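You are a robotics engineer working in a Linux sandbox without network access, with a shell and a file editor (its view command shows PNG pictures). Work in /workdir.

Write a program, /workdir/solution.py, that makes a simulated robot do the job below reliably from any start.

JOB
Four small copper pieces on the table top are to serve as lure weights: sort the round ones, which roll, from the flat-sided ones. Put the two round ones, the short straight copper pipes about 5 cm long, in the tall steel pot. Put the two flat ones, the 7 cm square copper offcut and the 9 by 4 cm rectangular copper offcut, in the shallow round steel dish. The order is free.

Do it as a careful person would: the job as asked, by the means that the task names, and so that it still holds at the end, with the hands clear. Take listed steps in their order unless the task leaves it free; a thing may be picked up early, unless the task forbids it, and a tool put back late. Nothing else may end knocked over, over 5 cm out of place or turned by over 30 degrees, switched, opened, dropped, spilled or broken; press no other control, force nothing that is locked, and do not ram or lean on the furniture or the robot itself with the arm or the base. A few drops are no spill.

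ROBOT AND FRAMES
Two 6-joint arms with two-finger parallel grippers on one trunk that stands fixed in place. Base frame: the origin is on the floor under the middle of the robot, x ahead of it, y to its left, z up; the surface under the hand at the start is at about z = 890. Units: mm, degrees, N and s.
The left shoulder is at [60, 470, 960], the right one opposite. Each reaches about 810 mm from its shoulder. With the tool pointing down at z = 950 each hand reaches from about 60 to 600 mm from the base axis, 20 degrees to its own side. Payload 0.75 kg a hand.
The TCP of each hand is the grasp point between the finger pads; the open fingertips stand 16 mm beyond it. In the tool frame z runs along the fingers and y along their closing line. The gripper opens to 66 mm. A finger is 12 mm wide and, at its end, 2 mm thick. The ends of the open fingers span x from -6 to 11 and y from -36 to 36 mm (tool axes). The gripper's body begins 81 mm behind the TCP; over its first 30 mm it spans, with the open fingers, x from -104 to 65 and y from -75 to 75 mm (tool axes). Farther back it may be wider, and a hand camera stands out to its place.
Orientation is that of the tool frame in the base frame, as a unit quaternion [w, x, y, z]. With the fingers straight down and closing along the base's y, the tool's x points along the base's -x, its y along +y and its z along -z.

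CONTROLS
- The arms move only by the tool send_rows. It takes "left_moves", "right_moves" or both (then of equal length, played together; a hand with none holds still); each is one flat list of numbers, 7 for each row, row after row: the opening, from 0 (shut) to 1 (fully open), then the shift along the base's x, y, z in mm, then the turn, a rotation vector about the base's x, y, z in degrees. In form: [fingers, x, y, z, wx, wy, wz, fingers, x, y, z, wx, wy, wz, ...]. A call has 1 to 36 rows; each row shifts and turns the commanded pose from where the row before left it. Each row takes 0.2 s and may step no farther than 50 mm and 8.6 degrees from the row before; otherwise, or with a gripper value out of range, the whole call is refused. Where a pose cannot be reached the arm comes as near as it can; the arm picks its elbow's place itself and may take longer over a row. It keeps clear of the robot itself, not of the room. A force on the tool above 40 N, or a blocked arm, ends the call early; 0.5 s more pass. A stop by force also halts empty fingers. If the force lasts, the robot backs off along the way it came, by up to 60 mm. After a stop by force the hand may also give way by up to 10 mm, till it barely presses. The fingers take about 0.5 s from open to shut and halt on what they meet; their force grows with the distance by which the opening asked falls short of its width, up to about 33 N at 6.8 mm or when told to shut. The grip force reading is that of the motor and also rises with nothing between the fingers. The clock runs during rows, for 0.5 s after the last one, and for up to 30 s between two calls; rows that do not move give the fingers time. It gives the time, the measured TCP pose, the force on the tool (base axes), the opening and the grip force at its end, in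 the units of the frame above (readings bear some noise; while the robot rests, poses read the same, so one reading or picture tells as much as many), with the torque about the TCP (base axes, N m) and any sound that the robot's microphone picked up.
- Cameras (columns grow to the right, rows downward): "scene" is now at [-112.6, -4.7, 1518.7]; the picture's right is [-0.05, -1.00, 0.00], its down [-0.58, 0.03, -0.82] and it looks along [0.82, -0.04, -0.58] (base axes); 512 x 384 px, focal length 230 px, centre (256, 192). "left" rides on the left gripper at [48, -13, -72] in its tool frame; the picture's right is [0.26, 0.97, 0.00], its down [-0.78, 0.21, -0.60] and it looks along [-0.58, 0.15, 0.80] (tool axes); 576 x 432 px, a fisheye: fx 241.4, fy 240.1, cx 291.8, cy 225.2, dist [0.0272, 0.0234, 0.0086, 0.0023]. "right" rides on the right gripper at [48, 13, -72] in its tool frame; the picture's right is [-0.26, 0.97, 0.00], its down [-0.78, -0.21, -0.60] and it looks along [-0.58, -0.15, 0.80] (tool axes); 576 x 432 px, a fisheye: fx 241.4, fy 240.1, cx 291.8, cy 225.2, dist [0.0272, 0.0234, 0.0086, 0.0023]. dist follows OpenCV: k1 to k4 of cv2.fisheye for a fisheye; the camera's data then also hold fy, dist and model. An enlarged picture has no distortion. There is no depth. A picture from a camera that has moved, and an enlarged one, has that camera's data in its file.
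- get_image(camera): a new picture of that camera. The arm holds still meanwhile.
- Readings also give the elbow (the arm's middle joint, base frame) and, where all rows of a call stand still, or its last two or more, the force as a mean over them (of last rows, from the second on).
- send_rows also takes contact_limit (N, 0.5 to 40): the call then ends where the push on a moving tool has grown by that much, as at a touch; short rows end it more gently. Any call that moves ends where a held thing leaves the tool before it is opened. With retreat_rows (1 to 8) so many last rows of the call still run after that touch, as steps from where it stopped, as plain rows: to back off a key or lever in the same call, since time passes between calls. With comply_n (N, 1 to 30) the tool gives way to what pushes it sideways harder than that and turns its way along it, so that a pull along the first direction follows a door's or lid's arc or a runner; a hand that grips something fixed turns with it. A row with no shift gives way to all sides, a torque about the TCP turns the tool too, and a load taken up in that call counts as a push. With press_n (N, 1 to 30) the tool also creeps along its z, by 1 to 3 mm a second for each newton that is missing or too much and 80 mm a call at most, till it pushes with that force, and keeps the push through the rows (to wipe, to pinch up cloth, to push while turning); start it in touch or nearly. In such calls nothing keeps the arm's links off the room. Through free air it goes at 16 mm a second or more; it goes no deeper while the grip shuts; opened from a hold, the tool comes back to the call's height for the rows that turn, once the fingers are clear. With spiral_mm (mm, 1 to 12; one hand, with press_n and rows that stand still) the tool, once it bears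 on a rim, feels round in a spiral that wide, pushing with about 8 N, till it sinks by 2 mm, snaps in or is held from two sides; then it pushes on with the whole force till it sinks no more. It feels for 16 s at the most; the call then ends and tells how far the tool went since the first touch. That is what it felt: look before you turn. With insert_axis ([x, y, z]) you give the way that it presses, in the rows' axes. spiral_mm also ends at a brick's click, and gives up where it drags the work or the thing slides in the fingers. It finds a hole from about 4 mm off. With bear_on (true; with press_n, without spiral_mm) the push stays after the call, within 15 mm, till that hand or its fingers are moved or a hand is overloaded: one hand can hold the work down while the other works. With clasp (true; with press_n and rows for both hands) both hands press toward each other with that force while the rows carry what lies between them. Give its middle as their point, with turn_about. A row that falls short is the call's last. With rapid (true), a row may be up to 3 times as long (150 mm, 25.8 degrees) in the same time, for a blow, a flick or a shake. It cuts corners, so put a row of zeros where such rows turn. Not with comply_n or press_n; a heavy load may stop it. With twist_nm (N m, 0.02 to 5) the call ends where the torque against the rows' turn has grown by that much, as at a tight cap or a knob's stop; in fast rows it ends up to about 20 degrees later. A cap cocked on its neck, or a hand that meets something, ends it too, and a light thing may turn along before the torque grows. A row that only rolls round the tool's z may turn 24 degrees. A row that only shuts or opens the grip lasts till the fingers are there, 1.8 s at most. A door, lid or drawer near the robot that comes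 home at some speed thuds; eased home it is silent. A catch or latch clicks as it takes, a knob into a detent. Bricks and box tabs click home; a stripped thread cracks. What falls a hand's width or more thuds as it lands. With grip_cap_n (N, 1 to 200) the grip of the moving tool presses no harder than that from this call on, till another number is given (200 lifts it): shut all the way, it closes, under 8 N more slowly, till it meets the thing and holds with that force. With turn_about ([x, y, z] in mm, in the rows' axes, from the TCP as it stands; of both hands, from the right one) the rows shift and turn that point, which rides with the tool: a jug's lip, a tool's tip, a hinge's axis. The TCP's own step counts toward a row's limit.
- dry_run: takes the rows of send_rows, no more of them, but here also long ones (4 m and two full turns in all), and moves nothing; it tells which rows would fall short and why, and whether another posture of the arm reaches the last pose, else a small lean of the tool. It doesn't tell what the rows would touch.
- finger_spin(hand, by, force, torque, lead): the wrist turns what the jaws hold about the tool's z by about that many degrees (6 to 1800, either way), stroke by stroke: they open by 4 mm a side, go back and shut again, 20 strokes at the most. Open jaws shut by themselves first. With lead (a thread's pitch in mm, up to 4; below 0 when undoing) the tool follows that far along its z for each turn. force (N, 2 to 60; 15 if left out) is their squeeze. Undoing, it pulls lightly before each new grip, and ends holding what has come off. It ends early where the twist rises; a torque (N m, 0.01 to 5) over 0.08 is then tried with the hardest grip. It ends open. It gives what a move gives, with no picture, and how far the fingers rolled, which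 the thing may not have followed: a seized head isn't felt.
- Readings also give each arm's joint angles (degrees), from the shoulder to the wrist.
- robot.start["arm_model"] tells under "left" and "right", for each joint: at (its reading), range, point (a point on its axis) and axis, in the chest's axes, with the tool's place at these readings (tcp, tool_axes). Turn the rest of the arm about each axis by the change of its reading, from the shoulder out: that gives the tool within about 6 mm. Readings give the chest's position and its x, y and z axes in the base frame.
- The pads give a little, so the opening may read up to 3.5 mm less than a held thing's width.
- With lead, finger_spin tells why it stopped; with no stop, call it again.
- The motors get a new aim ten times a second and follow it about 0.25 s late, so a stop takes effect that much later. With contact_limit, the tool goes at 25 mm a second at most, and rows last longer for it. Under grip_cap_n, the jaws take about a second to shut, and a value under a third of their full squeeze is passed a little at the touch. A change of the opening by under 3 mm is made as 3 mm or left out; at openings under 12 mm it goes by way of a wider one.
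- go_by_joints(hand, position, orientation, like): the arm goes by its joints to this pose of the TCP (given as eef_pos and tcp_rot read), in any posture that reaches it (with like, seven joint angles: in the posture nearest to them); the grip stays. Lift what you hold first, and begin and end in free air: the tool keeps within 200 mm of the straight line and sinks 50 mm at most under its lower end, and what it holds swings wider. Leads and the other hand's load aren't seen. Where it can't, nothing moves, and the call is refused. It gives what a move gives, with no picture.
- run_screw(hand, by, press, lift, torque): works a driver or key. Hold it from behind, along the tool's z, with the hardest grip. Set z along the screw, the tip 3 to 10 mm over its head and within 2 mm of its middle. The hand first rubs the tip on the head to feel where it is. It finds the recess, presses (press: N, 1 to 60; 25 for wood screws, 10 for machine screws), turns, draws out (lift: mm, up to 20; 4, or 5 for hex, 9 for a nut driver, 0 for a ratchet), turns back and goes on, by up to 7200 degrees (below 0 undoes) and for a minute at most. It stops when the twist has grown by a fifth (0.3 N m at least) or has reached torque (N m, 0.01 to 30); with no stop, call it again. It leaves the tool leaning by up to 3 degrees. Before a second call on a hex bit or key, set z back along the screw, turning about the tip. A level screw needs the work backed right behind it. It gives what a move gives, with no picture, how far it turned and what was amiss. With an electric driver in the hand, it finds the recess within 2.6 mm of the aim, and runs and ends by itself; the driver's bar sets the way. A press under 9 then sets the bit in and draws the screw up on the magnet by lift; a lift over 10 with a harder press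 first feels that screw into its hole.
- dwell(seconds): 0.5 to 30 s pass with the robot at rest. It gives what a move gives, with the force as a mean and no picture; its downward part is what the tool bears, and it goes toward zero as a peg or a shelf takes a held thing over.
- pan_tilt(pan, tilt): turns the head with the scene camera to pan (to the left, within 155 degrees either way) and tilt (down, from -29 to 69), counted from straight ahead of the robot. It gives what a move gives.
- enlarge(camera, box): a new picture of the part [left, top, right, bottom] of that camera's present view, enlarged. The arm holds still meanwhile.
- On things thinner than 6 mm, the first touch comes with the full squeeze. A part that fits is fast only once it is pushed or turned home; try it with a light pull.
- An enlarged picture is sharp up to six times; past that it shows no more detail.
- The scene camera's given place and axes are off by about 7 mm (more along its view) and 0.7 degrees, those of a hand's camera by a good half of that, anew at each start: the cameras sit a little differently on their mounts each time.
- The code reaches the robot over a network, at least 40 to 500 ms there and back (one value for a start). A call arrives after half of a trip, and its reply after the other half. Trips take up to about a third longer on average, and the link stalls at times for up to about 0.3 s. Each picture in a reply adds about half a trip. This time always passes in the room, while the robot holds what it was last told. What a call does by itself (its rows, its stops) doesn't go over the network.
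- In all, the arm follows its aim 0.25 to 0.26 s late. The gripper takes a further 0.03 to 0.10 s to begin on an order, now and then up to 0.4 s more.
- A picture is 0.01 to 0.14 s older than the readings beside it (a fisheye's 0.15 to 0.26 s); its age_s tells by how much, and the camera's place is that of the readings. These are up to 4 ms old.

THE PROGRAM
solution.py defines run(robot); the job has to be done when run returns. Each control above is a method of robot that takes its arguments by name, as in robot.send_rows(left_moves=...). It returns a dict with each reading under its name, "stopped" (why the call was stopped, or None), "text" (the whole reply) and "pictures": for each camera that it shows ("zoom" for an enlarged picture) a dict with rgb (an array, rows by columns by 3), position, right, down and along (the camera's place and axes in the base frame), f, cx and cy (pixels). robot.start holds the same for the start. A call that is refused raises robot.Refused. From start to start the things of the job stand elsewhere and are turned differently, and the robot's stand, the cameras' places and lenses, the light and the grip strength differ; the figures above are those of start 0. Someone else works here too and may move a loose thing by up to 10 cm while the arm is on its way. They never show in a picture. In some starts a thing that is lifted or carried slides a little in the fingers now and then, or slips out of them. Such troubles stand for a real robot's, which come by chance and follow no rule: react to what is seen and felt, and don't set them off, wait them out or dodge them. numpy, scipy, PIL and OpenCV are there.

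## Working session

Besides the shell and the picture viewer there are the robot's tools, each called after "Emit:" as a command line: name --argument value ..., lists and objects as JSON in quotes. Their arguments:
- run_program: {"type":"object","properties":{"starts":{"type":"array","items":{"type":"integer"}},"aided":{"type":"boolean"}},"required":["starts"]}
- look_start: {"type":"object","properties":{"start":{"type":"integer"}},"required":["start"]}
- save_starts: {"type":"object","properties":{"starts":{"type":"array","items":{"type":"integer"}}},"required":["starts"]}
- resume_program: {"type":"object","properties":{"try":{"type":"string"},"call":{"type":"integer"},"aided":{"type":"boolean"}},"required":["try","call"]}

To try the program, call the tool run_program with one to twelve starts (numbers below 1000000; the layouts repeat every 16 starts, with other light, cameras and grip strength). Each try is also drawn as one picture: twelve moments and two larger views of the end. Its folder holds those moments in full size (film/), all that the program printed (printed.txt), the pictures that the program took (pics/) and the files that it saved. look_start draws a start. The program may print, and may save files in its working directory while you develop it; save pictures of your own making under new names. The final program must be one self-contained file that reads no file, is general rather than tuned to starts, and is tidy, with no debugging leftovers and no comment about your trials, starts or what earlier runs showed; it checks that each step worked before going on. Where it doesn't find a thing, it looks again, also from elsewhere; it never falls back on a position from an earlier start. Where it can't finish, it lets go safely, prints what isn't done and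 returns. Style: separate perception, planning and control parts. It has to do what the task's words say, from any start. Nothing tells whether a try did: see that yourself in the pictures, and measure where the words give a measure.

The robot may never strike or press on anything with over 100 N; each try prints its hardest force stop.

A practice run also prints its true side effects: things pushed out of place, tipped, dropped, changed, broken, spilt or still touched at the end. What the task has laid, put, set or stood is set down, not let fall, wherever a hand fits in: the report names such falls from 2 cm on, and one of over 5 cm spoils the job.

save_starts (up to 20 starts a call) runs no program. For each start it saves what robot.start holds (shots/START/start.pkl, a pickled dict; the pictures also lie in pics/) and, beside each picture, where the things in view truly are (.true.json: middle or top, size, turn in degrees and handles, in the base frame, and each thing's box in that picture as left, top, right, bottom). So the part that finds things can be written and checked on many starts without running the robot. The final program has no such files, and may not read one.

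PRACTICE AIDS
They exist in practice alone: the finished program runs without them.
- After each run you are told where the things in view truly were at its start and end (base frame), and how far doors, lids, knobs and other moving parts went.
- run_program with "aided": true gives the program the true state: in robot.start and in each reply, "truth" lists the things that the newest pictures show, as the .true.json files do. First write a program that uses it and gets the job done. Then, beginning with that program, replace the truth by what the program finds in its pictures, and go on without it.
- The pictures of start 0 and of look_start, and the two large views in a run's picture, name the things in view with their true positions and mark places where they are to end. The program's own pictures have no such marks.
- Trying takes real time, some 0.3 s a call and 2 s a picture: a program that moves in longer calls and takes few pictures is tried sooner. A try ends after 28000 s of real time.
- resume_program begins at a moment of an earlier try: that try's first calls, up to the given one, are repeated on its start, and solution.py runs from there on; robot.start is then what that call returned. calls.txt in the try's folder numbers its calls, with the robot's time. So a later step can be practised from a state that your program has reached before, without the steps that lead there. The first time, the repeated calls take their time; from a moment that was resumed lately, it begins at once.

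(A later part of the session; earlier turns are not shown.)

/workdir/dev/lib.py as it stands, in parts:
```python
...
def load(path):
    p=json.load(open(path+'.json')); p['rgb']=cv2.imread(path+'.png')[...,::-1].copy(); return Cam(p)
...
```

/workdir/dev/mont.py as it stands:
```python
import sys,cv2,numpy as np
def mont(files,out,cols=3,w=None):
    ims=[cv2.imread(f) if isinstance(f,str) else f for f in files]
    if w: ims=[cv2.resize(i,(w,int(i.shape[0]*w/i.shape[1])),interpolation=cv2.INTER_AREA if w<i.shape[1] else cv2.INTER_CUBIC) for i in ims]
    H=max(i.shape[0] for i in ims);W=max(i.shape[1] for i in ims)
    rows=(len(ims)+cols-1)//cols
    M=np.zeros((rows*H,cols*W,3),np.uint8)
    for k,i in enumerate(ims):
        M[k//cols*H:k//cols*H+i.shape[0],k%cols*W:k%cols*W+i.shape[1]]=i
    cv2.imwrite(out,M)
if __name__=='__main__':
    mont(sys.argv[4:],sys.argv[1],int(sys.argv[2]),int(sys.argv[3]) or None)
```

```bash
cd /workdir && cat src/f_planning.py; cat dev/exp.py; cat dev/q1.py; cat solution.py
```

```text
# ----------------------------------------------------------------------------
# Planning: room for the hand
# ----------------------------------------------------------------------------
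def box_points(*limits, step=12.0):
    axes = [np.linspace(low, high, int((high - low) / step) + 2) for low, high in limits]
    points = lattice(*axes)
    return points[np.any((points == points.min(0)) | (points == points.max(0)), -1)]


def finger_points(gap, side):
    depth = span(0, 92, 4)[:, None]
    front = np.interp(depth, [0, 54, 66, 74, 77], [9, 20, 27, 27, 17])
    back = np.interp(depth, [0, 68, 74, 77], [-1, -30, -30, -24])
    x = back + (front - back) * span(0, 1, 0.25)
    faces = (gap / 2 + 0.1 * depth, gap / 2 + np.interp(depth, [0, 61, 92], [2.2, 27, 28]))
    return np.vstack([np.stack(np.broadcast_arrays(x, side * y, TIP[2] - depth), -1).reshape(-1, 3) for y in faces])


HAND_BODY = np.vstack([box_points((-30, 18), (-75, 75), (-105, -76)), box_points((15, 65), (-26, 26), (-92, -68)),
                       box_points((-104, -58), (-25, 25), (-135, -98)),
                       box_points((-40, 40), (-40, 40), (-230, -105), step=30)])


def segment_distance(points, a, b):
    share = np.clip((points - a) @ (b - a) / ((b - a) @ (b - a)), 0, 1)
    return np.linalg.norm(points - a - share[..., None] * (b - a), axis=-1)


def free_space(scene, points, ignored=None):
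    """The distance from each point to the nearest thing."""
    OTHER_THINGS_HEIGHT = 65
    known = scene.within_brick(points) > -160
    beyond = np.abs(scene.brick.local(points) + Z * BRICK_SIZE[2] / 2) - BRICK_SIZE / 2
    distances = [np.linalg.norm(np.maximum(beyond, 0), axis=-1) + np.minimum(beyond.max(-1), 0)]
    for vessel, rim in scene.vessels.items():
        section = np.stack([np.linalg.norm(level(points - rim), axis=-1), points[..., 2]], -1)
        foot, top = [vessel.floor_radius + 3, vessel.floor_z], [vessel.rim_radius - 2, vessel.rim_z - 2]
        distances.append(segment_distance(section, np.array(foot), np.array(top)) - (7 if vessel is POT else 3))
        within = section[..., 0] < vessel.rim_radius
        distances.append(np.where(within, points[..., 2] - vessel.floor_z, np.inf))
        known |= within
    for piece in scene.pipes + scene.sheets:
        known |= np.linalg.norm(level(points - piece.pose.p), axis=-1) < 80
        if piece.kind is PIPE and piece is not ignored:
            distances.append(segment_distance(points, *piece.pose.at([X * PIPE_LENGTH / 2, -X * PIPE_LENGTH / 2]))
                             - PIPE_RADIUS)
    return np.min([points[..., 2] - TABLE_Z - np.where(known, 0, OTHER_THINGS_HEIGHT), *distances], 0)


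def tip_of(gap, finger):
    """The tip of one finger (+1 or -1) in the tool frame."""
    return TIP + Y * finger * gap / 2


@dataclass
class Move:
    """Poses that the tool runs through, with the gap of the fingers at each."""

    poses: list
    gaps: list
    cost: float


class Planner:
    """Chooses moves that one arm can make in a scene."""

    def __init__(self, kin, scene):
        self.kin, self.scene = kin, scene

    def outward(self, point):
        return unit(level(point - self.kin.shoulder))

    def clearance(self, pose, gap, load=None, ignored=None):
        """Room beyond the margins, which grow from the fingertips to the wrist."""
        points = np.vstack([finger_points(gap, 1), finger_points(gap, -1), HAND_BODY])
        margins = np.interp(TIP[2] - points[:, 2], [0, 35, 90], [1, 3, 8])
        if load is not None:
            points, margins = np.vstack([points, load.hull]), np.r_[margins, np.full(len(load.hull), -0.5)]
        return np.min(free_space(self.scene, pose.at(points), ignored) - margins)

    def strain(self, poses):
        """Grows as the arm nears its limits or twists its wrist; infinite out of reach."""
        joints = [self.kin.solve(pose) for pose in poses]
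        slack = min(self.kin.slack(q) for q in joints)
        if slack < 0 or np.abs(np.diff(joints, axis=0)).max(initial=0) > 90:
            return np.inf
        return max(0, 14 - slack) + max(abs(q[5]) + abs(q[3]) for q in joints) / 60

    def best(self, moves, load=None, ignored=None):
        """The cheapest of some moves that the arm can reach and has room for, or None."""
        chosen = None
        for move in sorted(moves, key=lambda move: move.cost):
            if chosen and move.cost >= chosen.cost:
                break
            cost = move.cost + self.strain(move.poses)
            if cost < (chosen.cost if chosen else np.inf) and self.has_room(move, load, ignored):
                chosen = replace(move, cost=cost)
        return chosen

    def has_room(self, move, load, ignored):
        stations = list(zip(move.poses, move.gaps))
        return all(self.clearance(a.twisted(share * a.twist_to(b)), max(gap, next_gap), load, ignored) >= 0
                   for (a, gap), (b, next_gap) in zip(stations, stations[1:] or stations)
                   for share in (1, 0.75, 0.5, 0.25, 0))

    def route(self, start, goal, gap, load=None):
        """Joint angles to swing through in turn, rising over whatever is in the way."""
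        end = self.kin.solve(goal)
        ends = [self.kin.true_pose(start), goal]
        least = min(12, *(self.clearance(pose, gap, load) for pose in ends)) - 2
        for rise in (0, 30, 60, 90, 130, 180):
            top = min(pose.p[2] for pose in ends) + rise
            corners = [start, *(self.within_reach(pose.shifted(Z * (top - pose.p[2])))
                                for pose in ends if top > pose.p[2] + 10), end]
            if all(self.clearance(self.kin.true_pose(a + share * (b - a)), gap, load) >= least
                   for a, b in zip(corners, corners[1:]) for share in np.linspace(0, 1, int(np.abs(b - a).max() / 2) + 3)):
                return corners[1:]
        raise Trouble("there is no free way for the hand")

    def within_reach(self, pose):
        """Joint angles for a pose, drawn in toward the shoulder as far as need be."""
        for drawn in span(0, 200, 5):
            q = self.kin.solve(pose.shifted(-drawn * self.outward(pose.p)))
            if q[2] > self.kin.limits[2, 0] + 3:
                break
        return q

    def viewpoint(self, target, height, lean=15.0, azimuth=0.0):
        """A pose above a point from which the hand camera sees it."""
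        way = spin(azimuth) @ self.outward(target)
        moves = [Move([Pose(target + Z * (height + rise) - way * back, tool_axes(leaning(way, lean + more), np.cross(Z, way)))],
                      [FULL_GAP], (back + rise + more) / 5)
                 for back, rise, more in lattice(span(20, 140, 20), (0, 30), (0, 15))]
        move = self.best([move for move in moves if self.clearance(move.poses[0], FULL_GAP) > 25])
        return move and move.poses[0]


# ----------------------------------------------------------------------------
# Planning: the pipes
# ----------------------------------------------------------------------------
PIPE_GAP, PIPE_RELEASE_GAP = 36.0, 26.0


def pipe_grasps(pipe, gap):
    """Moves onto a lying pipe, with the tool upright or leaning along the pipe."""
    along, across = pipe.pose.R[:, 0], pipe.pose.R[:, 1]
    for lean, flip in lattice(span(-50, 50, 10), (1, -1)):
        R = tool_axes(leaning(along, lean), flip * across)
        depth = PIPE_RADIUS - 1.6 - TIP_HALF_WIDTH * abs(np.sin(np.radians(lean)))
        grasp = Pose.placing(TIP, pipe.pose.p + R[:, 2] * depth / np.cos(np.radians(lean)), R)
        yield Move([grasp.shifted(-R[:, 2] * 45), grasp], [gap, gap], abs(lean) / 4)


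def plan_pipe_grasp(planner, pipe):
    return next(filter(None, (planner.best(pipe_grasps(pipe, gap), ignored=pipe) for gap in (PIPE_GAP, 26.0))), None)


def plan_pot_entry(planner, load):
    """The move that takes a held pipe deepest into the pot; its cost is about the fall that is left."""
    rim = planner.scene.vessels[POT]
    way = planner.outward(rim)
    points = np.vstack([finger_points(PIPE_RELEASE_GAP, 1), finger_points(PIPE_RELEASE_GAP, -1), HAND_BODY, load.hull])
    moves = []
    for lean, flip, ahead in lattice(span(0, 70, 5), (1, -1), span(-30, 30, 5)):
        R = tool_axes(leaning(way, lean), flip * np.cross(Z, way))
        about_pipe = (points - load.pose.p) @ R.T + way * ahead
        off_wall = np.abs(np.linalg.norm(level(about_pipe), axis=1) - POT.rim_radius + 2)
        floor = np.where(off_wall < 15, POT.rim_z + np.sqrt(np.maximum(15 ** 2 - off_wall ** 2, 0)), POT.floor_z + 18)
        height = np.max(floor - about_pipe[:, 2])
        release = Pose.placing(load.pose.p, level(rim + way * ahead) + Z * height, R)
        rise = max(POT.rim_z + 20 - (height + about_pipe[:, 2].min()), 5)
        if np.linalg.norm(level(release.at(load.hull) - rim), axis=1).max() < POT.floor_radius - 10:
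            moves += [Move([release.shifted(Z * rise - way * back), release], [PIPE_RELEASE_GAP] * 2,
                           height - POT.floor_z - PIPE_RADIUS + back / 10) for back in (0, 15)]
    return planner.best(moves, load)


def resting_places(scene, pipe=None):
    """Pipes as they could lie on the brick: flat, clear of the others and well away from its edges."""
    for u, v, yaw in lattice(span(-80, 80, 16), span(-24, 24, 12), span(0, 165, 15)):
        pose = Pose(scene.brick.at([u, v, PIPE_RADIUS]), spin(yaw))
        line = pose.at(span(-20, 20, 10)[:, None] * X)
        insets = [inset(sheet.corners, line) for sheet in scene.sheets]
        if (all(depth.max() < -5 or depth.min() > 0 for depth in insets) and scene.within_brick(line).min() > 18
                and all(np.linalg.norm(other.pose.p - pose.p) > 60 for other in scene.pipes if other is not pipe)):
            yield Piece(PIPE, pose.shifted(Z * SHEET_THICKNESS * any(depth.min() > 0 for depth in insets)))


def pipe_settings(place, load):
    """Moves that lay a held pipe down at a place."""
    for flip in (0, 180):
        tool = Pose(place.pose.p + Z * 0.5, place.pose.R @ spin(flip)) @ load.pose.inverse()
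        yield Move([tool.shifted(-tool.R[:, 2] * 35), tool], [PIPE_RELEASE_GAP] * 2, 0)


def plan_pipe_rest(planner, load, pipe=None, taker=None):
    """A move that lays a held pipe on the brick, where the arm of `taker` can then pick it up."""
    scene, moves = planner.scene, []
    for place in resting_places(scene, pipe):
        cost = max(0, 45 - scene.within_brick(place.pose.p)) / 3
        if taker:
            aslant = abs(place.pose.R[:, 1] @ taker.outward(place.pose.p))
            cost += 10 * aslant + max(0, np.linalg.norm(place.pose.p - taker.kin.shoulder) - 540) / 8
        moves += [replace(move, cost=cost) for move in pipe_settings(place, load)]
    move = planner.best(moves, load, pipe)
    if move and taker:
        laid = Piece(PIPE, move.poses[-1] @ load.pose)
        return move if taker.best(pipe_grasps(laid, PIPE_GAP), ignored=pipe) else None
    return move


def held(piece, tool):
    return Piece(piece.kind, tool.inverse() @ piece.pose)


def plan_pipe(planners, pipe):
    """The side that picks a pipe up, its grasp, and the planner of the other arm if that has to take over."""
    upright = held(pipe, next(move for move in pipe_grasps(pipe, PIPE_GAP) if move.cost == 0).poses[-1])
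    options = []
    for side, planner in planners.items():
        grasp = plan_pipe_grasp(planner, pipe)
        if grasp is None:
            continue
        load = held(pipe, grasp.poses[-1])
        entry = plan_pot_entry(planner, load)
        if entry:
            options.append((grasp.cost + entry.cost, side, grasp, None))
        taker = next(other for other in planners.values() if other is not planner)
        entry = None if plan_pipe_grasp(taker, pipe) else plan_pot_entry(taker, upright)
        if entry and plan_pipe_rest(planner, load, pipe, taker):
            options.append((grasp.cost + entry.cost + 45, side, grasp, taker))
    if not options:
        raise Trouble("no arm can bring the pipe to the pot")
    return min(options, key=lambda option: option[0])[1:]


import glob, pickle, sys
for f in sorted(glob.glob('/workdir/src/[a-z]_*.py')): exec(compile(open(f).read(),f,'exec'))
np.set_printoptions(precision=1,suppress=True,linewidth=170)
DOWN=tool_axes(-Z,Y)
def truth(link):
    T={}
    for t in link.readings['truth']:
        if 'size' not in t or 'centre' not in t: continue
        n=t['name']
        if n=='copper offcut': n='sq' if t['size'][0]==70 else 'rect'
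        if n=='short copper pipe': n='p45' if t['size'][2]==45 else 'p46'
        T[n]=t
    return T
class Rig:
    def __init__(s,robot):
        s.link=Link(robot); s.arms={h:Arm(s.link,h) for h in('left','right')}; s.fix=None
        s.link.call('pan_tilt',pan=0,tilt=48)
        for h in s.arms: s.park(h)
        s.survey()
    def park(s,h):
        a=s.arms[h]; sg=1 if h=='left' else -1
        if a.pose.p[2]<1040: a.line(a.pose.shifted([0,0,1050-a.pose.p[2]]))
        a.swing(Pose(np.array([300,sg*400,1130.]),DOWN))
    def zoom(s,P,half=130):
        c=s.wide; u=c.project(P); w=max(half*c.focal[0]/np.linalg.norm(P-c.pose.p),512/12)
        return s.link.enlarged('scene',[u[0]-w,u[1]-w*.75,u[0]+w,u[1]+w*.75])
    def survey(s):
        s.wide=s.link.picture('scene'); s.T=truth(s.link)
        b=s.T['firebrick']; s.brick=Pose(np.array([*b['centre'][:2],922.]),spin(b['yaw']))
        z=s.zoom(s.brick.p)
        if s.fix is None:
            import reg
            c=reg.Cam(dict(position=z.pose.p,right=z.pose.R[:,0],down=z.pose.R[:,1],along=z.pose.R[:,2],f=z.focal[0],cx=z.centre[0]-.5,cy=z.centre[1]-.5,rgb=z.rgb))
            r=reg.fit_scene(c,s.brick.p,np.radians(b['yaw']))[0]; s.fix=Pose(r.pos,r.R)
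        s.ref=z.placed(s.fix)
    def covered(s,G):
        m=np.zeros(G.shape[:-1],bool)
        for n in('sq','rect'):
            if n in s.T:
                t=s.T[n]; l=Pose(np.array(t['centre']),spin(t['yaw'])).local(G); m|=(np.abs(l[...,:2])<np.array(t['size'][:2])/2+3).all(-1)
        return m
    def fixup(s,h,tag=''):
        a=s.arms[h]; v=a.view()
        if not a.calibrated:
            m=locate_mount([v,a.first_view],a.mount,a.width); print('mount',m.p-a.mount.p); a.mount=m; v=v.placed(a.pose@m)
        r=locate_camera(v,s.ref,s.brick,s.covered,not a.calibrated)
        if r is None: print('no fix',tag); return
        a.calibrated=True
        tool=r[0]@a.mount.inverse(); A=np.eye(6); A[:3,3:]=np.radians(np.cross(np.eye(3),tool.p-r[0].p)).T
        noise=A@np.linalg.inv(r[1])@A.T; before=a.pose
        ok=a.kin.learn(a.q,tool,noise)
        print('fix',tag,'surprise',tool.at(TIP)-before.at(TIP),before.twist_to(tool)[3:],'sd',np.sqrt(np.diag(noise))[:3],'chi %.0f'%a.kin.chi,'left',tool.at(TIP)-a.pose.at(TIP))
        return tool
    def say(s,h,tag,goal=None):
        a=s.arms[h]; print(tag,'tip',a.pose.at(TIP),*(['miss',a.pose.at(TIP)-goal.at(TIP)] if goal else []),'F',a.reading('contact_force'),'w',a.width,a.reading('grasp_force'),'q',a.q.round())
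    def calibrate(s,h):
        a=s.arms[h]; out=unit(level(s.brick.p-a.kin.shoulder))
        for lean,az,up in((15,0,110),(30,35,70),(10,-35,70)):
            d=spin(az)@out; R=tool_axes(leaning(d,lean),np.cross(Z,d)); p=s.brick.p+Z*up-out*20
            while a.kin.slack(a.kin.solve(Pose(p,R)))<2 and np.linalg.norm(p-s.brick.p)<250: p=p-out*5
            g=Pose(p,R); a.swing(g); s.say(h,'cal',g); s.fixup(h)
def resumed(robot,n):
    st=pickle.load(open(f'/workdir/shots/{n%16}/start.pkl','rb'))
    if 'arm_model' not in robot.start or not robot.start.get('pictures',{}).get('left'):
        r=robot.dwell(seconds=.5); s=dict(r); s['arm_model']=st['arm_model']
        s['pictures']={h:robot.get_image(camera=h)['pictures'][h] for h in('left','right')}
        robot.start=s
def corners(t):
    a,b=np.array(t['size'][:2])/2
    return Pose(np.array([*t['centre'][:2],922.5]),spin(t['yaw'])).at([[a,b,0],[-a,b,0],[-a,-b,0],[a,-b,0]])
def best_flip(a,point,local,z,y):
    c=[Pose.placing(local,point,tool_axes(z,s*y)) for s in(1,-1)]
    return min(c,key=lambda g:abs(a.kin.solve(g)[5]))
def drag(r,h,name,goal,press=12,lean=0,gap=0):
    a=r.arms[h]; t=r.T[name]; c=np.array([*t['centre'][:2],923.]); out=unit(level(c-a.kin.shoulder)); p=c+X*6
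    g=best_flip(a,p,TIP,leaning(out,lean),np.cross(Z,out))
    print('slack',a.kin.slack(a.kin.solve(g.shifted(Z*40))))
    a.swing(g.shifted(Z*40)); r.fixup(h); a.gap=gap; a.line(g.shifted(Z*8)); a.settle(g.shifted(Z*8))
    g2=g.shifted(-Z*press); a.line(g2,speed=25,free=False); r.say(h,'pressed',g); r.zoom(c,60)
    d=level(goal-c); g3=g2.shifted(d)
    a.play(a.line_path(g2,g3,25),free=False); r.say(h,'dragged',g.shifted(d)); r.zoom(c,60); print(truth(r.link).get(name),goal)
    cur=a.pose; a.play(a.line_path(cur.shifted(-Z*press),cur.shifted(Z*40),50)); r.say(h,'up')
    a.gap=66; r.park(h); r.survey(); print(r.T[name])
def scoop(r,name,th=30,az=0):
    h='right'; a=r.arms[h]; t=r.T[name]; C=corners(t); c=C.mean(0); d=heading(az+0.); edge=r.brick.p[0]-57
    l=Pose(c,spin(t['yaw'])).R.T@d; reach=min(t['size'][0]/2/max(abs(l[0]),1e-6),t['size'][1]/2/max(abs(l[1]),1e-6))
    near=c-d*reach; s=min((edge-near[0])/d[0]-4,20); L=((C-near)@d).max()
    tip=near+d*s; tip[2]=922-s*np.tan(np.radians(th-6))-4
    z=leaning(d,90-th); cands=[]
    for sg in(1,-1):
        R=tool_axes(z,sg*Z); cands.append(Pose.placing(TIP-sg*Y*33,tip,R))
    g=min(cands,key=lambda g:abs(a.kin.solve(g)[5])); print('s',s,'L',L,'q',a.kin.solve(g))
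    pre=g.shifted(-d*(s+15))
    a.swing(pre.shifted(Z*60)); r.fixup(h); a.line(pre,speed=50); r.fixup(h); a.settle(pre); r.say(h,'pre',pre)
    a.line(g,speed=30); r.fixup(h); a.settle(g); r.say(h,'in',g); r.zoom(c,70)
    up=max(L*np.sin(np.radians(th))-24,0); g2=g.shifted(Z*up-d*6)
    path=a.line_path(g,g2,1e-9+max(up,6)/1.2); a.play(path,gaps=np.linspace(60,0,len(path))); a.grip(0); r.say(h,'shut',g2); r.zoom(c,70); a.view(); print(truth(r.link).get(name))
    a.line(g2.shifted(Z*50),speed=60); r.say(h,'lift'); r.zoom(c,70); a.view(); T=truth(r.link).get(name); print(T)
    print('in hand',a.pose.local(np.array(T['centre'])))
    depth=s/np.cos(np.radians(th)); sg=np.sign(g.R[2,1])
    side=np.cross(Z,d); xs=np.sign(g.R[:,0]@side)
    held=np.stack([TIP[0]+xs*((C-near)@side),0*C[:,0],16-depth+(C-near)@d],-1); print('guess',held.mean(0))
    return held,sg
def lay(r,name,held,sg,th=65,az=30):
    h='right'; a=r.arms[h]; dish=np.array([*r.T['steel parts dish']['centre'][:2],894.]); d=heading(az+0.)
    R=tool_axes(leaning(d,90-th),sg*Z); far=held[:,2].max(); mid=held.mean(0)
    foot=np.array([mid[0],0,far]); g=Pose.placing(foot,dish+d*(far-mid[2])+Z*2,R); print('q',a.kin.solve(g))
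    a.line(a.pose.shifted(Z*30)); a.swing(g.shifted(Z*70)); a.settle(g.shifted(Z*70),3); r.zoom(dish,90); a.view()
    a.line(g,speed=50); r.say(h,'down',g); r.zoom(dish,90); a.view(); print(truth(r.link).get(name))
    length=far-held[:,2].min()
    low=TIP-sg*Y*20; end=Pose.placing(low,g.at(foot)-d*(far-16+22)+Z*8,R)
    path=a.line_path(g,end,25); a.play(path,gaps=np.minimum(np.linspace(6,70,len(path)),40)); r.say(h,'laid',end); r.zoom(dish,90); a.view(); print(truth(r.link).get(name))
    a.line(end.shifted(-R[:,2]*70),speed=50); r.zoom(dish,90); print(truth(r.link).get(name)); a.gap=66; r.park(h); r.survey()
def lay_of(link):
    L=pickle.load(open('/workdir/dev/layouts.pkl','rb')); T=truth(link)
    return min(L.values(),key=lambda l:np.linalg.norm(np.subtract(l['steel quench pot']['centre'],T['steel quench pot']['centre'])))
from pt import *
st=pickle.load(open('/workdir/shots/0/start.pkl','rb'))
KIN={h:Kinematics(st,h) for h in('left','right')}
def scene_of(T):
    sc=Scene(tpose(T['firebrick'],922),{POT:tpose(T['steel quench pot'],1005).p,DISH:tpose(T['steel parts dish'],932).p})
    sc.pipes=[Piece(PIPE,tpose(T[n],930.5,90)) for n in('p45','p46')]
    for k,n in zip(SHEETS,('sq','rect')):
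        t=tpose(T[n],923); sc.sheets.append(Piece(k,Pose(t.at(SHEET_CORNERS[k.name][0]-k.corners[0]),t.R)))
    return sc
PARK={h:Pose(np.array([300,sg*400,1130.]),DOWN) for h,sg in(('left',1),('right',-1))}
if __name__=='__main__':
  for s,T in LAY.items():
    sc=scene_of(T); pl={h:Planner(k,sc) for h,k in KIN.items()}; out=[s]; t0=time.time()
    for pipe in sc.pipes:
        try:
            side,g,taker=plan_pipe(pl,pipe); p=pl[side]; load=held(pipe,g.poses[-1]); lean=lambda g:round(np.degrees(np.arccos(-g.R[2,2])))
            out+=['|',side,'lean',lean(g.poses[-1]),'c%.0f'%g.cost,len(p.route(p.kin.solve(PARK[side]),g.poses[0],36))]
            if taker:
                m=plan_pipe_rest(p,load,pipe,taker); laid=Piece(PIPE,m.poses[-1]@load.pose); out+=['RELAY',pipe.pose.p[:2],laid.pose.p[:2]]; p=taker
                g=p.best(pipe_grasps(laid,36),ignored=pipe); load=held(laid,g.poses[-1]); out+=['lean',lean(g.poses[-1])]
            e=plan_pot_entry(p,load); q=p.kin.solve(e.poses[0])
            out+=['pot lean',lean(e.poses[-1]),'fall %.0f'%((e.poses[-1]@load.pose).p[2]-901.5),'slack %.0f'%p.kin.slack(q),'q6 %.0f'%q[5],len(p.route(p.kin.solve(g.poses[0]),e.poses[0],15,load))]
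        except Trouble as e: out+=[e]
    print(*out,'%.1fs'%(time.time()-t0))
import sys; sys.path.insert(0,'/workdir/dev')
from exp import *
def run(robot):
    link=Link(robot); arms={h:Arm(link,h) for h in('left','right')}
    link.call('pan_tilt',pan=0,tilt=48)
    for h,sg in(('left',1),('right',-1)): arms[h].swing(Pose(np.array([300,sg*400,1130.]),DOWN),speed=230)
    raw=lambda r,k:r['pictures'][k]
    r=link.call('get_image',camera='scene'); D={'wide':raw(r,'scene'),'truth':lay_of(link)}
    c=View(D['wide'])
    for n,k,half in(('firebrick','brick',150),('steel parts dish','dish',130),('steel quench pot','pot',130)):
        P=np.array(D['truth'][n]['centre'],float); P[2]={'brick':922,'dish':915,'pot':960}[k]
        u=c.project(P); w=max(half*c.focal[0]/c.pose.local(P)[2],512/12)
        D[k]=raw(link.call('enlarge',camera='scene',box=[float(v) for v in(u[0]-w,u[1]-w*.75,u[0]+w,u[1]+w*.75)]),'zoom')
    D['mid']=raw(link.call('enlarge',camera='scene',box=[156,125,356,275]),'zoom')
    pickle.dump(D,open('D.pkl','wb'))
```

```bash
cd /workdir && ls runs; ls runs/00[5-9]*; for d in runs/00[5-9]*; do echo == $d; cut -c1-220 $d/printed.txt | tail -40; done; cat dev/pt.py
```

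```text
002_start0
003_start0
004_start0
005_start0
005_start10
005_start5
006_start5
007_start5
008_start5
009_start16
009_start17
009_start18
009_start19
009_start20
009_start21
009_start22
009_start23
009_start24
009_start25
009_start26
009_start27
010_start19
010_start25
010_start28
010_start29
010_start30
010_start31
runs/005_start0:
D.pkl
calls.txt
film
film.png
log.pkl
pics
printed.txt
solution.py

runs/005_start10:
D.pkl
calls.txt
film
film.png
log.pkl
pics
printed.txt
solution.py

runs/005_start5:
D.pkl
calls.txt
film
film.png
log.pkl
pics
printed.txt
solution.py

runs/006_start5:
D.pkl
calls.txt
film
film.png
log.pkl
pics
printed.txt
solution.py

runs/007_start5:
calls.txt
film
film.png
pics
printed.txt
solution.py

runs/008_start5:
calls.txt
film
film.png
pics
printed.txt
solution.py

runs/009_start16:
D.pkl
calls.txt
film
film.png
pics
printed.txt
solution.py

runs/009_start17:
D.pkl
calls.txt
film
film.png
pics
printed.txt
solution.py

runs/009_start18:
D.pkl
calls.txt
film
film.png
pics
printed.txt
solution.py

runs/009_start19:
calls.txt
film
film.png
pics
printed.txt
solution.py

runs/009_start20:
D.pkl
calls.txt
film
film.png
pics
printed.txt
solution.py

runs/009_start21:
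D.pkl
calls.txt
film
film.png
pics
printed.txt
solution.py

runs/009_start22:
D.pkl
calls.txt
film
film.png
pics
printed.txt
solution.py

runs/009_start23:
D.pkl
calls.txt
film
film.png
pics
printed.txt
solution.py

runs/009_start24:
D.pkl
calls.txt
film
film.png
pics
printed.txt
solution.py

runs/009_start25:
calls.txt
film
film.png
pics
printed.txt
solution.py

runs/009_start26:
D.pkl
calls.txt
film
film.png
pics
printed.txt
solution.py

runs/009_start27:
D.pkl
calls.txt
film
film.png
pics
printed.txt
solution.py
== runs/005_start0
right [56. 31. 52. -0. 88. 56.] delta [ 0.07  1.43  0.67  0.21  0.25 -0.07]
right [53. 39. 45. -0. 97. 92.] delta [0.12 1.41 0.74 0.27 0.26 0.29]
right [62. 38. 51. -4. 56. 44.] delta [-0.02  1.15  0.15  0.5  -0.18 -0.24]
right [ 79.  23.  85. -65.  67. 175.] delta [ 0.16  1.11  0.29  0.2  -0.    0.63]
left [50. 14. 77.  0. 78. 50.] delta [0.13 1.44 1.07 0.42 0.69 0.03]
left [46. 25. 68.  0. 88. 87.] delta [0.25 1.26 0.66 0.21 0.54 0.35]
left [58. 20. 80. -5. 45. 41.] delta [0.17 1.37 0.78 0.28 0.55 0.27]
== runs/005_start10
right [62. 34. 46. -0. 90. 62.] delta [-0.07  1.41  0.87  0.35  0.5  -0.04]
right [58. 43. 40.  0. 99. 98.] delta [-0.03  1.86  1.1   0.4   0.93  0.04]
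right [67. 43. 44. -4. 59. 48.] delta [0.17 1.58 0.84 0.25 0.45 0.13]
STOP stopped in row 2 (right hand): the force on the tool passed its limit at 40 N (the readings are from after the stop); the commanded pose is now the measured one
right [ 84.  52.  36. -61.  88. 173.] delta [0.11 1.52 0.45 0.37 0.41 1.26]
left [38. -1. 98.  1. 73. 38.] delta [0.35 1.18 0.72 0.38 0.47 0.17]
left [35. 10. 91. -0. 80. 75.] delta [0.11 1.31 0.71 0.39 0.37 0.01]
left [ 52.   3. 104.  -8.  38.  37.] delta [ 0.3   1.    0.48 -0.05  0.4   0.48]
== runs/005_start5
right [62. 21. 67. -0. 82. 62.] delta [0.23 1.47 1.06 0.37 0.42 0.18]
right [58. 32. 57.  0. 92. 99.] delta [ 0.23  0.96  0.05  0.26 -0.06  0.04]
right [67. 29. 65. -4. 50. 49.] delta [0.32 1.39 0.7  0.18 0.31 0.33]
right [ 86.  19.  91. -66.  68. 175.] delta [ 0.11  1.25  0.6   0.23 -0.09  0.37]
left [57.  7. 87.  0. 75. 57.] delta [0.33 1.22 0.68 0.36 0.46 0.34]
left [53. 17. 81.  0. 83. 93.] delta [0.2  1.54 1.07 0.34 0.61 0.18]
left [64. 15. 88. -5. 42. 47.] delta [0.22 1.32 0.55 0.19 0.14 0.27]
== runs/006_start5
66.0
33.0
0.0
66.0
33.0
0.0
== runs/007_start5
mount [-6.3  2.6  5.5]
fix  surprise [-3.4 -6.1  0.1] [-0.7 -1.6 -1.9] sd [1.2 0.6 0.5] chi 1 left [-0.2 -0.  -0.1]
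cal tip [317.1  56.  976.9] miss [-2.5  0.8  0.8] F [8.2, -16.0, 1.7] w 66.0 0.1 q [-66.  11.  93.  25.  57. -55.]
fix  surprise [-0.8  0.2 -0.1] [ 0.2 -0.1 -0.2] sd [0.4 0.3 0.2] chi 0 left [-0.  0. -0.]
cal tip [314.9  58.3 974.4] miss [-0.7  0.2 -1.2] F [-11.8, 13.9, -5.3] w 66.0 0.1 q [-54.  22.  74.  -8.  80.  38.]
fix  surprise [ 0.9 -0.2  0.2] [-0.1 -0.   0.1] sd [0.6 0.3 0.5] chi 0 left [ 0.1 -0.   0. ]
pre tip [337.9  96.5 953.8] miss [-2.1  1.5 -0.7] F [1.4, -3.3, 6.1] w 40.0 0.2 q [-52.  24.  74.  -1.  84. -23.]
fix  surprise [ 1.   0.5 -0.1] [-0.2  0.2  0.1] sd [0.5 0.3 0.4] chi 1 left [ 0.2  0.1 -0.1]
settle tip [341.5  95.  954.1] miss [ 1.5 -0.  -0.4] F [-11.2, 14.6, -5.2] w 40.0 0.0 q [-52.  24.  73.  -0.  85. -24.]
settle tip [340.8  95.4 954.6] miss [0.8 0.4 0.1] F [13.3, -17.0, 1.8] w 40.0 0.0 q [-52.  24.  73.  -1.  84. -23.]
settle tip [340.8  95.4 954.6] miss [0.8 0.4 0.1] F [13.3, -17.0, 1.8] w 40.0 0.0 q [-52.  24.  73.  -1.  84. -23.]
down tip [340.   97.1 924.9] miss [0.  2.1 0.4] F [1.5, -1.1, 5.7] w 40.0 0.0 q [-52.  25.  78.  -0.  78. -24.]
fix  surprise [-0.2 -0.1 -0.7] [-0.1  0.3 -0. ] sd [0.2 0.2 0.3] chi 1 left [-0.  -0.  -0.3]
settle tip [340.1  95.3 924.7] miss [0.1 0.3 0.2] F [-8.1, 10.3, -2.1] w 40.0 0.0 q [-52.  25.  77.  -0.  79. -23.]
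settle tip [340.1  95.3 924.7] miss [0.1 0.3 0.2] F [-8.1, 10.3, -2.1] w 40.0 0.0 q [-52.  25.  77.  -0.  79. -23.]
shut tip [340.2  95.2 924.9] miss [0.2 0.2 0.4] F [-10.8, 14.0, -0.3] w 14.5 29.3 q [-52.  25.  77.  -0.  80. -23.]
up tip [ 341.4   93.2 1033.3] F [-13.2, 17.1, -9.5] w 14.5 29.2 q [-52.  25.  57.  -0. 100. -23.]
pot tip [ 507.8   77.8 1015.4] miss [ -6.2   1.8 -14.6] F [15.1, -11.4, 1.6] w 14.5 29.2 q [-40.  50.  17.  -1. 101. 175.]
left joints allow a turn about the tool's z of: [0.0, -350.0]
chest position: [0.2, -0.1, 960.2]
chest axes: [[1.0, 0.0, 0.0], [0.0, 1.0, 0.0], [0.0, 0.0, 1.0]]
head pan, tilt: [0.0, 48.0]
heard: thud
pre tip [ 417.1   24.4 1014.9] miss [90.1 32.4 60.4] F [13.2, -14.2, 5.7] w 40.5 0.0 q [-48.  48.  20.  -7. 106. 176.]
fix  surprise [0.2 0.3 1.2] [-0.2 -0.2 -0.2] sd [1.  1.1 1. ] chi 1 left [-0.1 -0.1  0.3]
settle tip [ 414.1   21.9 1013. ] miss [87.1 29.9 58.5] F [13.6, -14.7, 5.8] w 40.5 0.1 q [-49.  48.  21.  -6. 105. 157.]
settle tip [326.5  -8.5 956.5] miss [-0.5 -0.5  2. ] F [7.0, -12.6, 2.3] w 40.5 0.1 q [-60.  48.  31.  -1. 104. -76.]
settle tip [327.4  -7.2 947.4] miss [ 0.4  0.8 -7.1] F [18.8, -29.8, 5.0] w 40.5 0.0 q [-60.  46.  38.  -1. 100. -76.]
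down tip [326.   -6.9 925.4] miss [-1.   1.1  0.9] F [14.2, -22.7, 2.4] w 40.5 0.0 q [-60.  43.  46.  -0.  92. -76.]
fix  surprise [-0.4 -0.3 -0.8] [-0.  -0.1 -0.1] sd [0.2 0.2 0.3] chi 1 left [-0. -0. -0.]
settle tip [326.2  -8.1 924.3] miss [-0.8 -0.1 -0.2] F [-15.4, 23.4, -5.4] w 40.5 0.0 q [-60.  44.  44.  -0.  94. -76.]
settle tip [326.2  -8.1 924.3] miss [-0.8 -0.1 -0.2] F [-15.4, 23.4, -5.4] w 40.5 0.0 q [-60.  44.  44.  -0.  94. -76.]
shut tip [327.2  -7.9 924.8] miss [0.2 0.1 0.3] F [-10.0, 15.2, 0.1] w 14.5 29.3 q [-60.  44.  44.  -0.  94. -76.]
up tip [ 319.     6.7 1041.2] F [-0.3, 1.2, -2.0] w 14.5 29.2 q [-60.  49.  12.  -0. 119. -76.]
pot tip [ 506.1   82.3 1004.4] miss [ -7.9   6.3 -25.6] F [10.3, -9.5, -1.4] w 14.5 29.4 q [-40.  52.  15.  -0. 101.  -2.]
, 1262.1]
left joints allow a turn about the tool's z of: [170.0, -170.0]
chest position: [0.2, -0.1, 960.2]
chest axes: [[1.0, 0.0, 0.0], [0.0, 1.0, 0.0], [0.0, 0.0, 1.0]]
head pan, tilt: [0.0, 48.0]
== runs/008_start5
pre tip [246.1 -15.8 936.7] miss [-0.1  0.2 -1. ] F [0.2, -14.0, 1.7] w 66.0 0.0 q [ 89.  29.  91. -61.  77.  26.]
fix  surprise [ 0.3 -0.2 -0.2] [-0.1 -0.   0. ] sd [0.3 0.2 0.2] chi 1 left [ 0.1 -0.  -0.1]
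in tip [281.7 -16.7 937.1] miss [ 0.5 -0.7 -0.6] F [2.1, 18.3, -3.7] w 66.0 0.1 q [ 85.  29.  91. -63.  73.  24.]
shut tip [275.9 -15.3 963.6] miss [0.8 0.7 2.5] F [0.7, -1.0, -8.4] w 0.0 27.3 q [ 85.  27.  88. -61.  76.  21.]
{'name': 'copper offcut', 'centre': [302.0, -16.0, 948.0], 'size': [90.0, 40.0, 1.0], 'yaw': 15.0, 'tilt': 30, 'foot_top_z': [923.0, 972.0]}
lift tip [ 273.   -15.3 1012.5] F [1.1, 0.4, -8.7] w 0.0 27.6 q [ 86.  23.  85. -60.  79.  14.]
{'name': 'copper offcut', 'centre': [300.0, -16.0, 997.0], 'size': [90.0, 40.0, 1.0], 'yaw': 15.0, 'tilt': 30, 'foot_top_z': [973.0, 1022.0]}
in hand [ 4.7  0.1 47.1]
guess [ 4.   0.  39.3]
q [ 45.9   2.  107.9  -7.6  47.  -68.3]
down tip [ 381.2 -170.6  967.4] miss [-0.5  0.3  6.3] F [1.4, 1.4, 11.6] w 0.0 28.7 q [ 46.   1. 108.  -8.  46. -68.]
{'name': 'copper offcut', 'centre': [394.0, -163.0, 940.0], 'size': [90.0, 40.0, 1.0], 'yaw': 56.0, 'tilt': 60, 'foot_top_z': [898.0, 983.0]}
laid tip [ 343.9 -195.6  913.6] miss [ 1.4 -2.   1.1] F [10.9, 10.5, 4.1] w 39.5 0.0 q [ 48.  -2. 122. -12.  37. -62.]
{'name': 'copper offcut', 'centre': [375.0, -170.0, 910.0], 'size': [90.0, 40.0, 1.0], 'yaw': 41.0, 'tilt': 6, 'foot_top_z': [905.0, 916.0]}
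{'name': 'copper offcut', 'centre': [367.0, -171.0, 904.0], 'size': [90.0, 40.0, 1.0], 'yaw': 44.0, 'tilt': 0, 'foot_top_z': [904.0, 905.0]}
slack 8.752987031535035
fix  surprise [ 0.  -0.2  1.1] [ 0.1 -0.1 -0.1] sd [0.4 0.3 0.2] chi 1 left [-0.  -0.   0.1]
pressed tip [344.6  87.5 926.2] miss [1.6 2.5 3.2] F [7.5, 14.2, 18.6] w 0.0 23.4 q [62. 44. 48.  3. 67. -2.]
dragged tip [288.4  55.5 926.1] miss [3.4 0.5 3.1] F [10.2, 19.6, 5.1] w 0.0 23.1 q [66. 30. 72.  1. 57.  4.]
{'name': 'copper offcut', 'centre': [283.0, 58.0, 922.0], 'size': [70.0, 70.0, 1.0], 'yaw': -121.0, 'tilt': 0, 'foot_top_z': [922.0, 923.0]} [279.  55. 923.]
up tip [285.5  57.6 972.1] F [-0.3, -1.8, -8.2] w 0.0 23.0 q [66. 28. 66.  1. 64.  3.]
{'name': 'copper offcut', 'centre': [283.0, 58.0, 922.0], 'size': [70.0, 70.0, 1.0], 'yaw': -121.0, 'tilt': 0, 'foot_top_z': [922.0, 923.0]}
s 20 L 88.85935704896241 q [ 85.6  43.   65.5 -59.9  78.9  14. ]
fix  surprise [-0.6  0.4 -0.1] [-0.   0.1  0.1] sd [0.4 0.7 0.5] chi 1 left [-0.1  0.   0. ]
fix  surprise [-0.1  0.5  0.8] [ 0.1 -0.1  0. ] sd [0.4 0.5 0.4] chi 2 left [-0.1  0.2  0.1]
pre tip [243.6  58.1 937.1] miss [-0.1  0.1 -0.6] F [-1.2, -12.8, 1.3] w 65.8 0.1 q [ 89.  43.  66. -59.  82.  15.]
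fix  surprise [ 0.8 -0.  -0.7] [-0.1 -0.  -0.2] sd [0.3 0.4 0.3] chi 4 left [ 0.4  0.1 -0.2]
in tip [279.8  57.2 937.2] miss [ 1.2 -0.8 -0.5] F [-0.4, -5.7, 1.5] w 65.8 0.1 q [ 86.  43.  66. -60.  79.  14.]
shut tip [273.8  59.2 961.1] miss [1.2 1.2 3. ] F [0.7, -1.3, -7.3] w 0.0 27.6 q [ 86.  42.  63. -59.  81.  12.]
{'name': 'copper offcut', 'centre': [299.0, 59.0, 947.0], 'size': [70.0, 70.0, 1.0], 'yaw': -118.0, 'tilt': 30, 'foot_top_z': [923.0, 971.0]}
lift tip [ 272.3   58.3 1006.1] F [1.2, -0.5, -8.4] w 0.0 28.0 q [ 86.  39.  59. -58.  84.   5.]
{'name': 'copper offcut', 'centre': [298.0, 59.0, 992.0], 'size': [70.0, 70.0, 1.0], 'yaw': -118.0, 'tilt': 30, 'foot_top_z': [968.0, 1016.0]}
in hand [ 3.4 -0.7 45.3]
guess [ 4.   0.  33.7]
q [ 46.7   1.4 109.7  -8.2  45.9 -67. ]
down tip [ 372.3 -170.5  956.2] miss [-2.2  1.4  0.6] F [1.5, 1.3, 6.1] w 0.0 27.5 q [ 47.   1. 110.  -8.  46. -67.]
{'name': 'copper offcut', 'centre': [383.0, -162.0, 927.0], 'size': [70.0, 70.0, 1.0], 'yaw': -73.0, 'tilt': 65, 'foot_top_z': [884.0, 970.0]}
laid tip [ 338.1 -192.2  918. ] miss [-0.2  0.6  5.5] F [11.4, 9.3, 0.5] w 40.2 0.1 q [ 49.  -3. 123. -12.  37. -61.]
{'name': 'copper offcut', 'centre': [383.0, -164.0, 905.0], 'size': [70.0, 70.0, 1.0], 'yaw': -105.0, 'tilt': 0, 'foot_top_z': [905.0, 905.0]}
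{'name': 'copper offcut', 'centre': [383.0, -164.0, 905.0], 'size': [70.0, 70.0, 1.0], 'yaw': -105.0, 'tilt': 0, 'foot_top_z': [905.0, 905.0]}
== runs/009_start16
== runs/009_start17
== runs/009_start18
== runs/009_start19
Traceback (most recent call last):
  File "solution.py", line 11, in run
    P=np.array(D['truth'][n]['centre'],float); P[2]={'brick':922,'dish':915,'pot':960}[k]
               ~~~~~~~~~~^^^
KeyError: 'firebrick'
== runs/009_start20
== runs/009_start21
== runs/009_start22
== runs/009_start23
== runs/009_start24
== runs/009_start25
Traceback (most recent call last):
  File "solution.py", line 11, in run
    P=np.array(D['truth'][n]['centre'],float); P[2]={'brick':922,'dish':915,'pot':960}[k]
               ~~~~~~~~~~^^^
KeyError: 'firebrick'
== runs/009_start26
== runs/009_start27
import sys,time,os; sys.path.insert(0,'/workdir/dev')
from exp import *
from mont import mont
def data():
    for f in sorted(glob.glob('/workdir/data/*.pkl'),key=lambda f:int(os.path.basename(f)[:-4])):
        yield int(os.path.basename(f)[:-4]),pickle.load(open(f,'rb'))
def draw(view,items,img=None,k=2):
    im=cv2.resize(view.rgb.astype(np.uint8)[...,::-1],None,fx=k,fy=k,interpolation=cv2.INTER_CUBIC) if img is None else img
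    for shape,pose,col in items:
        for u in view.project(outline_of(shape,pose,view)[0]): cv2.circle(im,tuple(int(v) for v in np.round((u+.5)*k-.5)),1,col,-1)
    return im
def tpose(t,z,dy=0): return Pose(np.array([*t['centre'][:2],z],float),spin(t['yaw']+dy))
import json
def loadv(path):
    p=json.load(open(path+'.json')); p['rgb']=cv2.imread(path+'.png')[...,::-1].copy(); return View(p)
P=lambda d:Pose(d['p'],d['R'])
LAY=pickle.load(open('/workdir/dev/layouts.pkl','rb'))
if __name__=='__main__':
  for s,D in data():
    T=D['truth']; v=View(D['wide']); t0=time.time(); out=[s]
    for shape,z,yaws,n in((brick_shape,BRICK_Z,span(0,175,5),'firebrick'),(vessel_shape(POT),POT.rim_z,[0],'steel quench pot'),(vessel_shape(DISH),DISH.rim_z,[0],'steel parts dish')):
        ps=search_level(v,shape,np.array([480,0,z]),(380,520),3.,yaws,4,25); E=Edges(v)
        ps=[E.fit(shape,p,(2,1.5)) for p in ps]
        out+=[n[-4:],ps[0].p[:2]-T[n]['centre'][:2],[round(float(E.support(shape,p).mean()),2) for p in ps]]
    print(*out,round(time.time()-t0,1))
```

```bash
cd /workdir && python3 - <<'E'
import pickle,numpy as np
L=pickle.load(open('dev/layouts.pkl','rb'))
for s,T in sorted(L.items()):
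    print(s,*[f"{n[:5]}:{T[n]['centre'][0]:.0f},{T[n]['centre'][1]:.0f}@{T[n].get('yaw',0):.0f}" for n in('firebrick','sq','rect','p45','p46','steel quench pot','steel parts dish')])
E
```

```text
0 fireb:390,44@-90 sq:404,120@-162 rect:363,18@167 p45:413,125@-162 p46:363,8@77 steel:614,-32@-146 steel:430,-176@-90
1 fireb:375,90@-90 sq:351,105@-132 rect:352,-1@-21 p45:356,114@-132 p46:354,9@-111 steel:581,5@-93 steel:415,-130@-90
2 fireb:358,90@-90 sq:344,91@-78 rect:341,-3@-13 p45:340,100@-78 p46:341,7@-103 steel:539,112@-14 steel:398,-130@-90
3 fireb:340,-12@-90 sq:312,72@-19 rect:335,-82@-156 p45:302,73@-19 p46:341,-90@114 steel:538,-54@24 steel:380,-232@-90
4 fireb:340,102@-90 sq:314,129@32 rect:345,21@-101 p45:307,122@32 p46:355,21@169 steel:608,151@82 steel:380,-118@-90
5 fireb:326,40@-90 sq:337,85@-121 rect:332,-17@14 p45:340,95@-121 p46:327,-8@-76 steel:514,76@-87 steel:366,-180@-90
6 fireb:309,40@-90 sq:293,71@-149 rect:275,-37@-72 p45:300,78@-149 p46:284,-32@-162 steel:505,8@153 steel:349,-180@-90
7 fireb:308,40@-90 sq:329,102@-116 rect:284,-56@-2 p45:331,112@-116 p46:282,-46@-92 steel:521,-95@-96 steel:348,-180@-90
8 fireb:303,40@-90 sq:278,61@-120 rect:302,-43@-125 p45:281,71@-120 p46:312,-47@145 steel:456,68@-10 steel:343,-180@-90
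9 fireb:340,-11@-90 sq:328,29@52 rect:312,-63@-143 p45:324,20@52 p46:320,-70@127 steel:556,-24@-55 steel:380,-231@-90
10 fireb:390,159@-90 sq:368,142@-159 rect:394,77@21 p45:377,147@-159 p46:388,86@-69 steel:678,140@-178 steel:430,-61@-90
11 fireb:390,118@-90 sq:369,118@135 rect:362,48@0 p45:378,112@135 p46:360,58@-90 steel:630,130@92 steel:430,-102@-90
12 fireb:340,88@-90 sq:328,165@-72 rect:333,67@155 p45:323,174@-72 p46:331,57@65 steel:587,-11@50 steel:380,-132@-90
13 fireb:440,75@-90 sq:422,83@-41 rect:426,-9@-151 p45:413,87@-41 p46:433,-17@119 steel:594,13@179 steel:480,-145@-90
14 fireb:390,72@-90 sq:361,93@-9 rect:368,-16@25 p45:351,92@-9 p46:362,-8@-65 steel:623,-25@73 steel:430,-148@-90
15 fireb:268,40@-90 sq:268,115@-28 rect:260,-30@175 p45:258,118@-28 p46:261,-40@85 steel:465,123@-99 steel:308,-180@-90
```

```bash
cd /workdir && python3 - <<'E'
import pickle,numpy as np
D=pickle.load(open('data/16.pkl','rb'))
for k in('wide','brick'): print({a:b for a,b in D[k].items() if a!='rgb'},D[k]['rgb'].shape)
E
head -30 runs/008_start5/calls.txt | cut -c1-160; ls runs/008_start5/pics | head -50 | tr '\n' ' '; cat dev/mont.py; cat dev/p4.py
```

```text
{'position': array([-1.227e+02, -1.000e-01,  1.499e+03]), 'right': array([-8.e-04, -1.e+00,  0.e+00]), 'down': array([-7.421e-01,  6.000e-04, -6.703e-01]), 'along': array([ 6.703e-01, -5.000e-04, -7.421e-01]), 'f': 221.9, 'cx': 256.0, 'cy': 192.0, 'age_s': 0.096} (384, 512, 3)
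{'position': array([-1.227e+02, -1.000e-01,  1.499e+03]), 'right': array([-8.e-04, -1.e+00,  0.e+00]), 'down': array([-7.421e-01,  6.000e-04, -6.703e-01]), 'along': array([ 6.703e-01, -5.000e-04, -7.421e-01]), 'f': 1317.1, 'cx': 334.9, 'cy': 184.0, 'age_s': 0.077} (384, 512, 3)
1 1.1 s pan_tilt
2 4.3 s send_rows
3 7.5 s send_rows
4 7.5 s get_image
5 7.6 s enlarge
6 11.4 s send_rows
7 11.5 s get_image
8 14.8 s send_rows
9 14.8 s get_image
10 18.7 s send_rows
11 18.8 s get_image
12 22.1 s send_rows
13 23.9 s send_rows
14 23.9 s get_image
15 25.4 s send_rows
16 26.8 s send_rows
17 28.7 s send_rows
18 28.8 s get_image
19 30.3 s send_rows
20 31.3 s send_rows
21 33.7 s send_rows
22 33.7 s get_image
23 38.2 s send_rows
24 40.2 s send_rows
25 41.1 s send_rows
26 42.1 s send_rows
27 43.0 s send_rows
28 43.8 s send_rows
29 43.9 s get_image
30 47.0 s send_rows
072_left.json 072_left.png 073_right.json 073_right.png 077_scene.json 077_scene.png 078_zoom.json 078_zoom.png 080_right.json 080_right.png 083_right.json 083_right.png 085_right.json 085_right.png 088_right.json 088_right.png 095_zoom.json 095_zoom.png 097_zoom.json 097_zoom.png 102_scene.json 102_scene.png 103_zoom.json 103_zoom.png 105_right.json 105_right.png 108_right.json 108_right.png 115_right.json 115_right.png 119_zoom.json 119_zoom.png 123_zoom.json 123_zoom.png 124_right.json 124_right.png 126_zoom.json 126_zoom.png 127_right.json 127_right.png 130_zoom.json 130_zoom.png 131_right.json 131_right.png 134_zoom.json 134_zoom.png 135_right.json 135_right.png 137_zoom.json 137_zoom.png import sys,cv2,numpy as np
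def mont(files,out,cols=3,w=None):
    ims=[cv2.imread(f) if isinstance(f,str) else f for f in files]
    if w: ims=[cv2.resize(i,(w,int(i.shape[0]*w/i.shape[1])),interpolation=cv2.INTER_AREA if w<i.shape[1] else cv2.INTER_CUBIC) for i in ims]
    H=max(i.shape[0] for i in ims);W=max(i.shape[1] for i in ims)
    rows=(len(ims)+cols-1)//cols
    M=np.zeros((rows*H,cols*W,3),np.uint8)
    for k,i in enumerate(ims):
        M[k//cols*H:k//cols*H+i.shape[0],k%cols*W:k%cols*W+i.shape[1]]=i
    cv2.imwrite(out,M)
if __name__=='__main__':
    mont(sys.argv[4:],sys.argv[1],int(sys.argv[2]),int(sys.argv[3]) or None)
from pt import *
def pipe_body(eye):
    facing=unit(eye*[0,1,1]); return np.vstack([round_edge(X*x,facing,np.cross(facing,X),PIPE_RADIUS,span(-56,56,14))[0] for x in span(-18,18,4)])
PB=lattice(span(-18,18,3),span(-6,6,2),[0])
def cases():
    for s,D in data():
        yield s,View(D['brick']).placed(P(D['fixed'])),P(D['G']),P(D['b']),D['truth']
    for n in('078','145','204'):
        z=loadv(f'../runs/008_start5/pics/{n}_zoom'); T=LAY[5]; tb=tpose(T['firebrick'],922)
        b=search_level(z,brick_shape,tb.p,(200,200),2.,span(-100,-80,2),1)[0]; fix,b=level_camera(z,b); yield n,z.placed(z.pose@fix),b@tb.inverse(),b,T
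for s,z,G,b,T in cases():
    E=Edges(z); t0=time.time(); tone=brick_tone(E,b); out=[s]; col=lambda t:pipe_colour(t-tone); R=[]
    for i,p in enumerate(search_level(z,pipe_shape,b.p+Z*8.5,(110,160),.8,span(0,176,4),8,PB,col)):
        p=E.fit(pipe_shape,p,(3,2)); tp=min([G@tpose(T[n],930.5,90) for n in('p45','p46')],key=lambda t:np.linalg.norm(t.p-p.p))
        e=E.support(pipe_shape,p); c=col(E.tones_at(p.at(pipe_body(p.local(z.pose.p))))).mean()
        R.append((e+.5*c,np.r_[(p.p-tp.p)[:2],wrap(yaw_of(p.R[:,0])-yaw_of(tp.R[:,0]),180)],'%d:%.2f/%.2f'%(i,e,c)))
    R.sort(key=lambda r:-r[0])
    for i,r in enumerate(R[:5]): out+=[r[1].round(1 if i<2 else 0),r[2]]
    print(*out,round(time.time()-t0,1))
```

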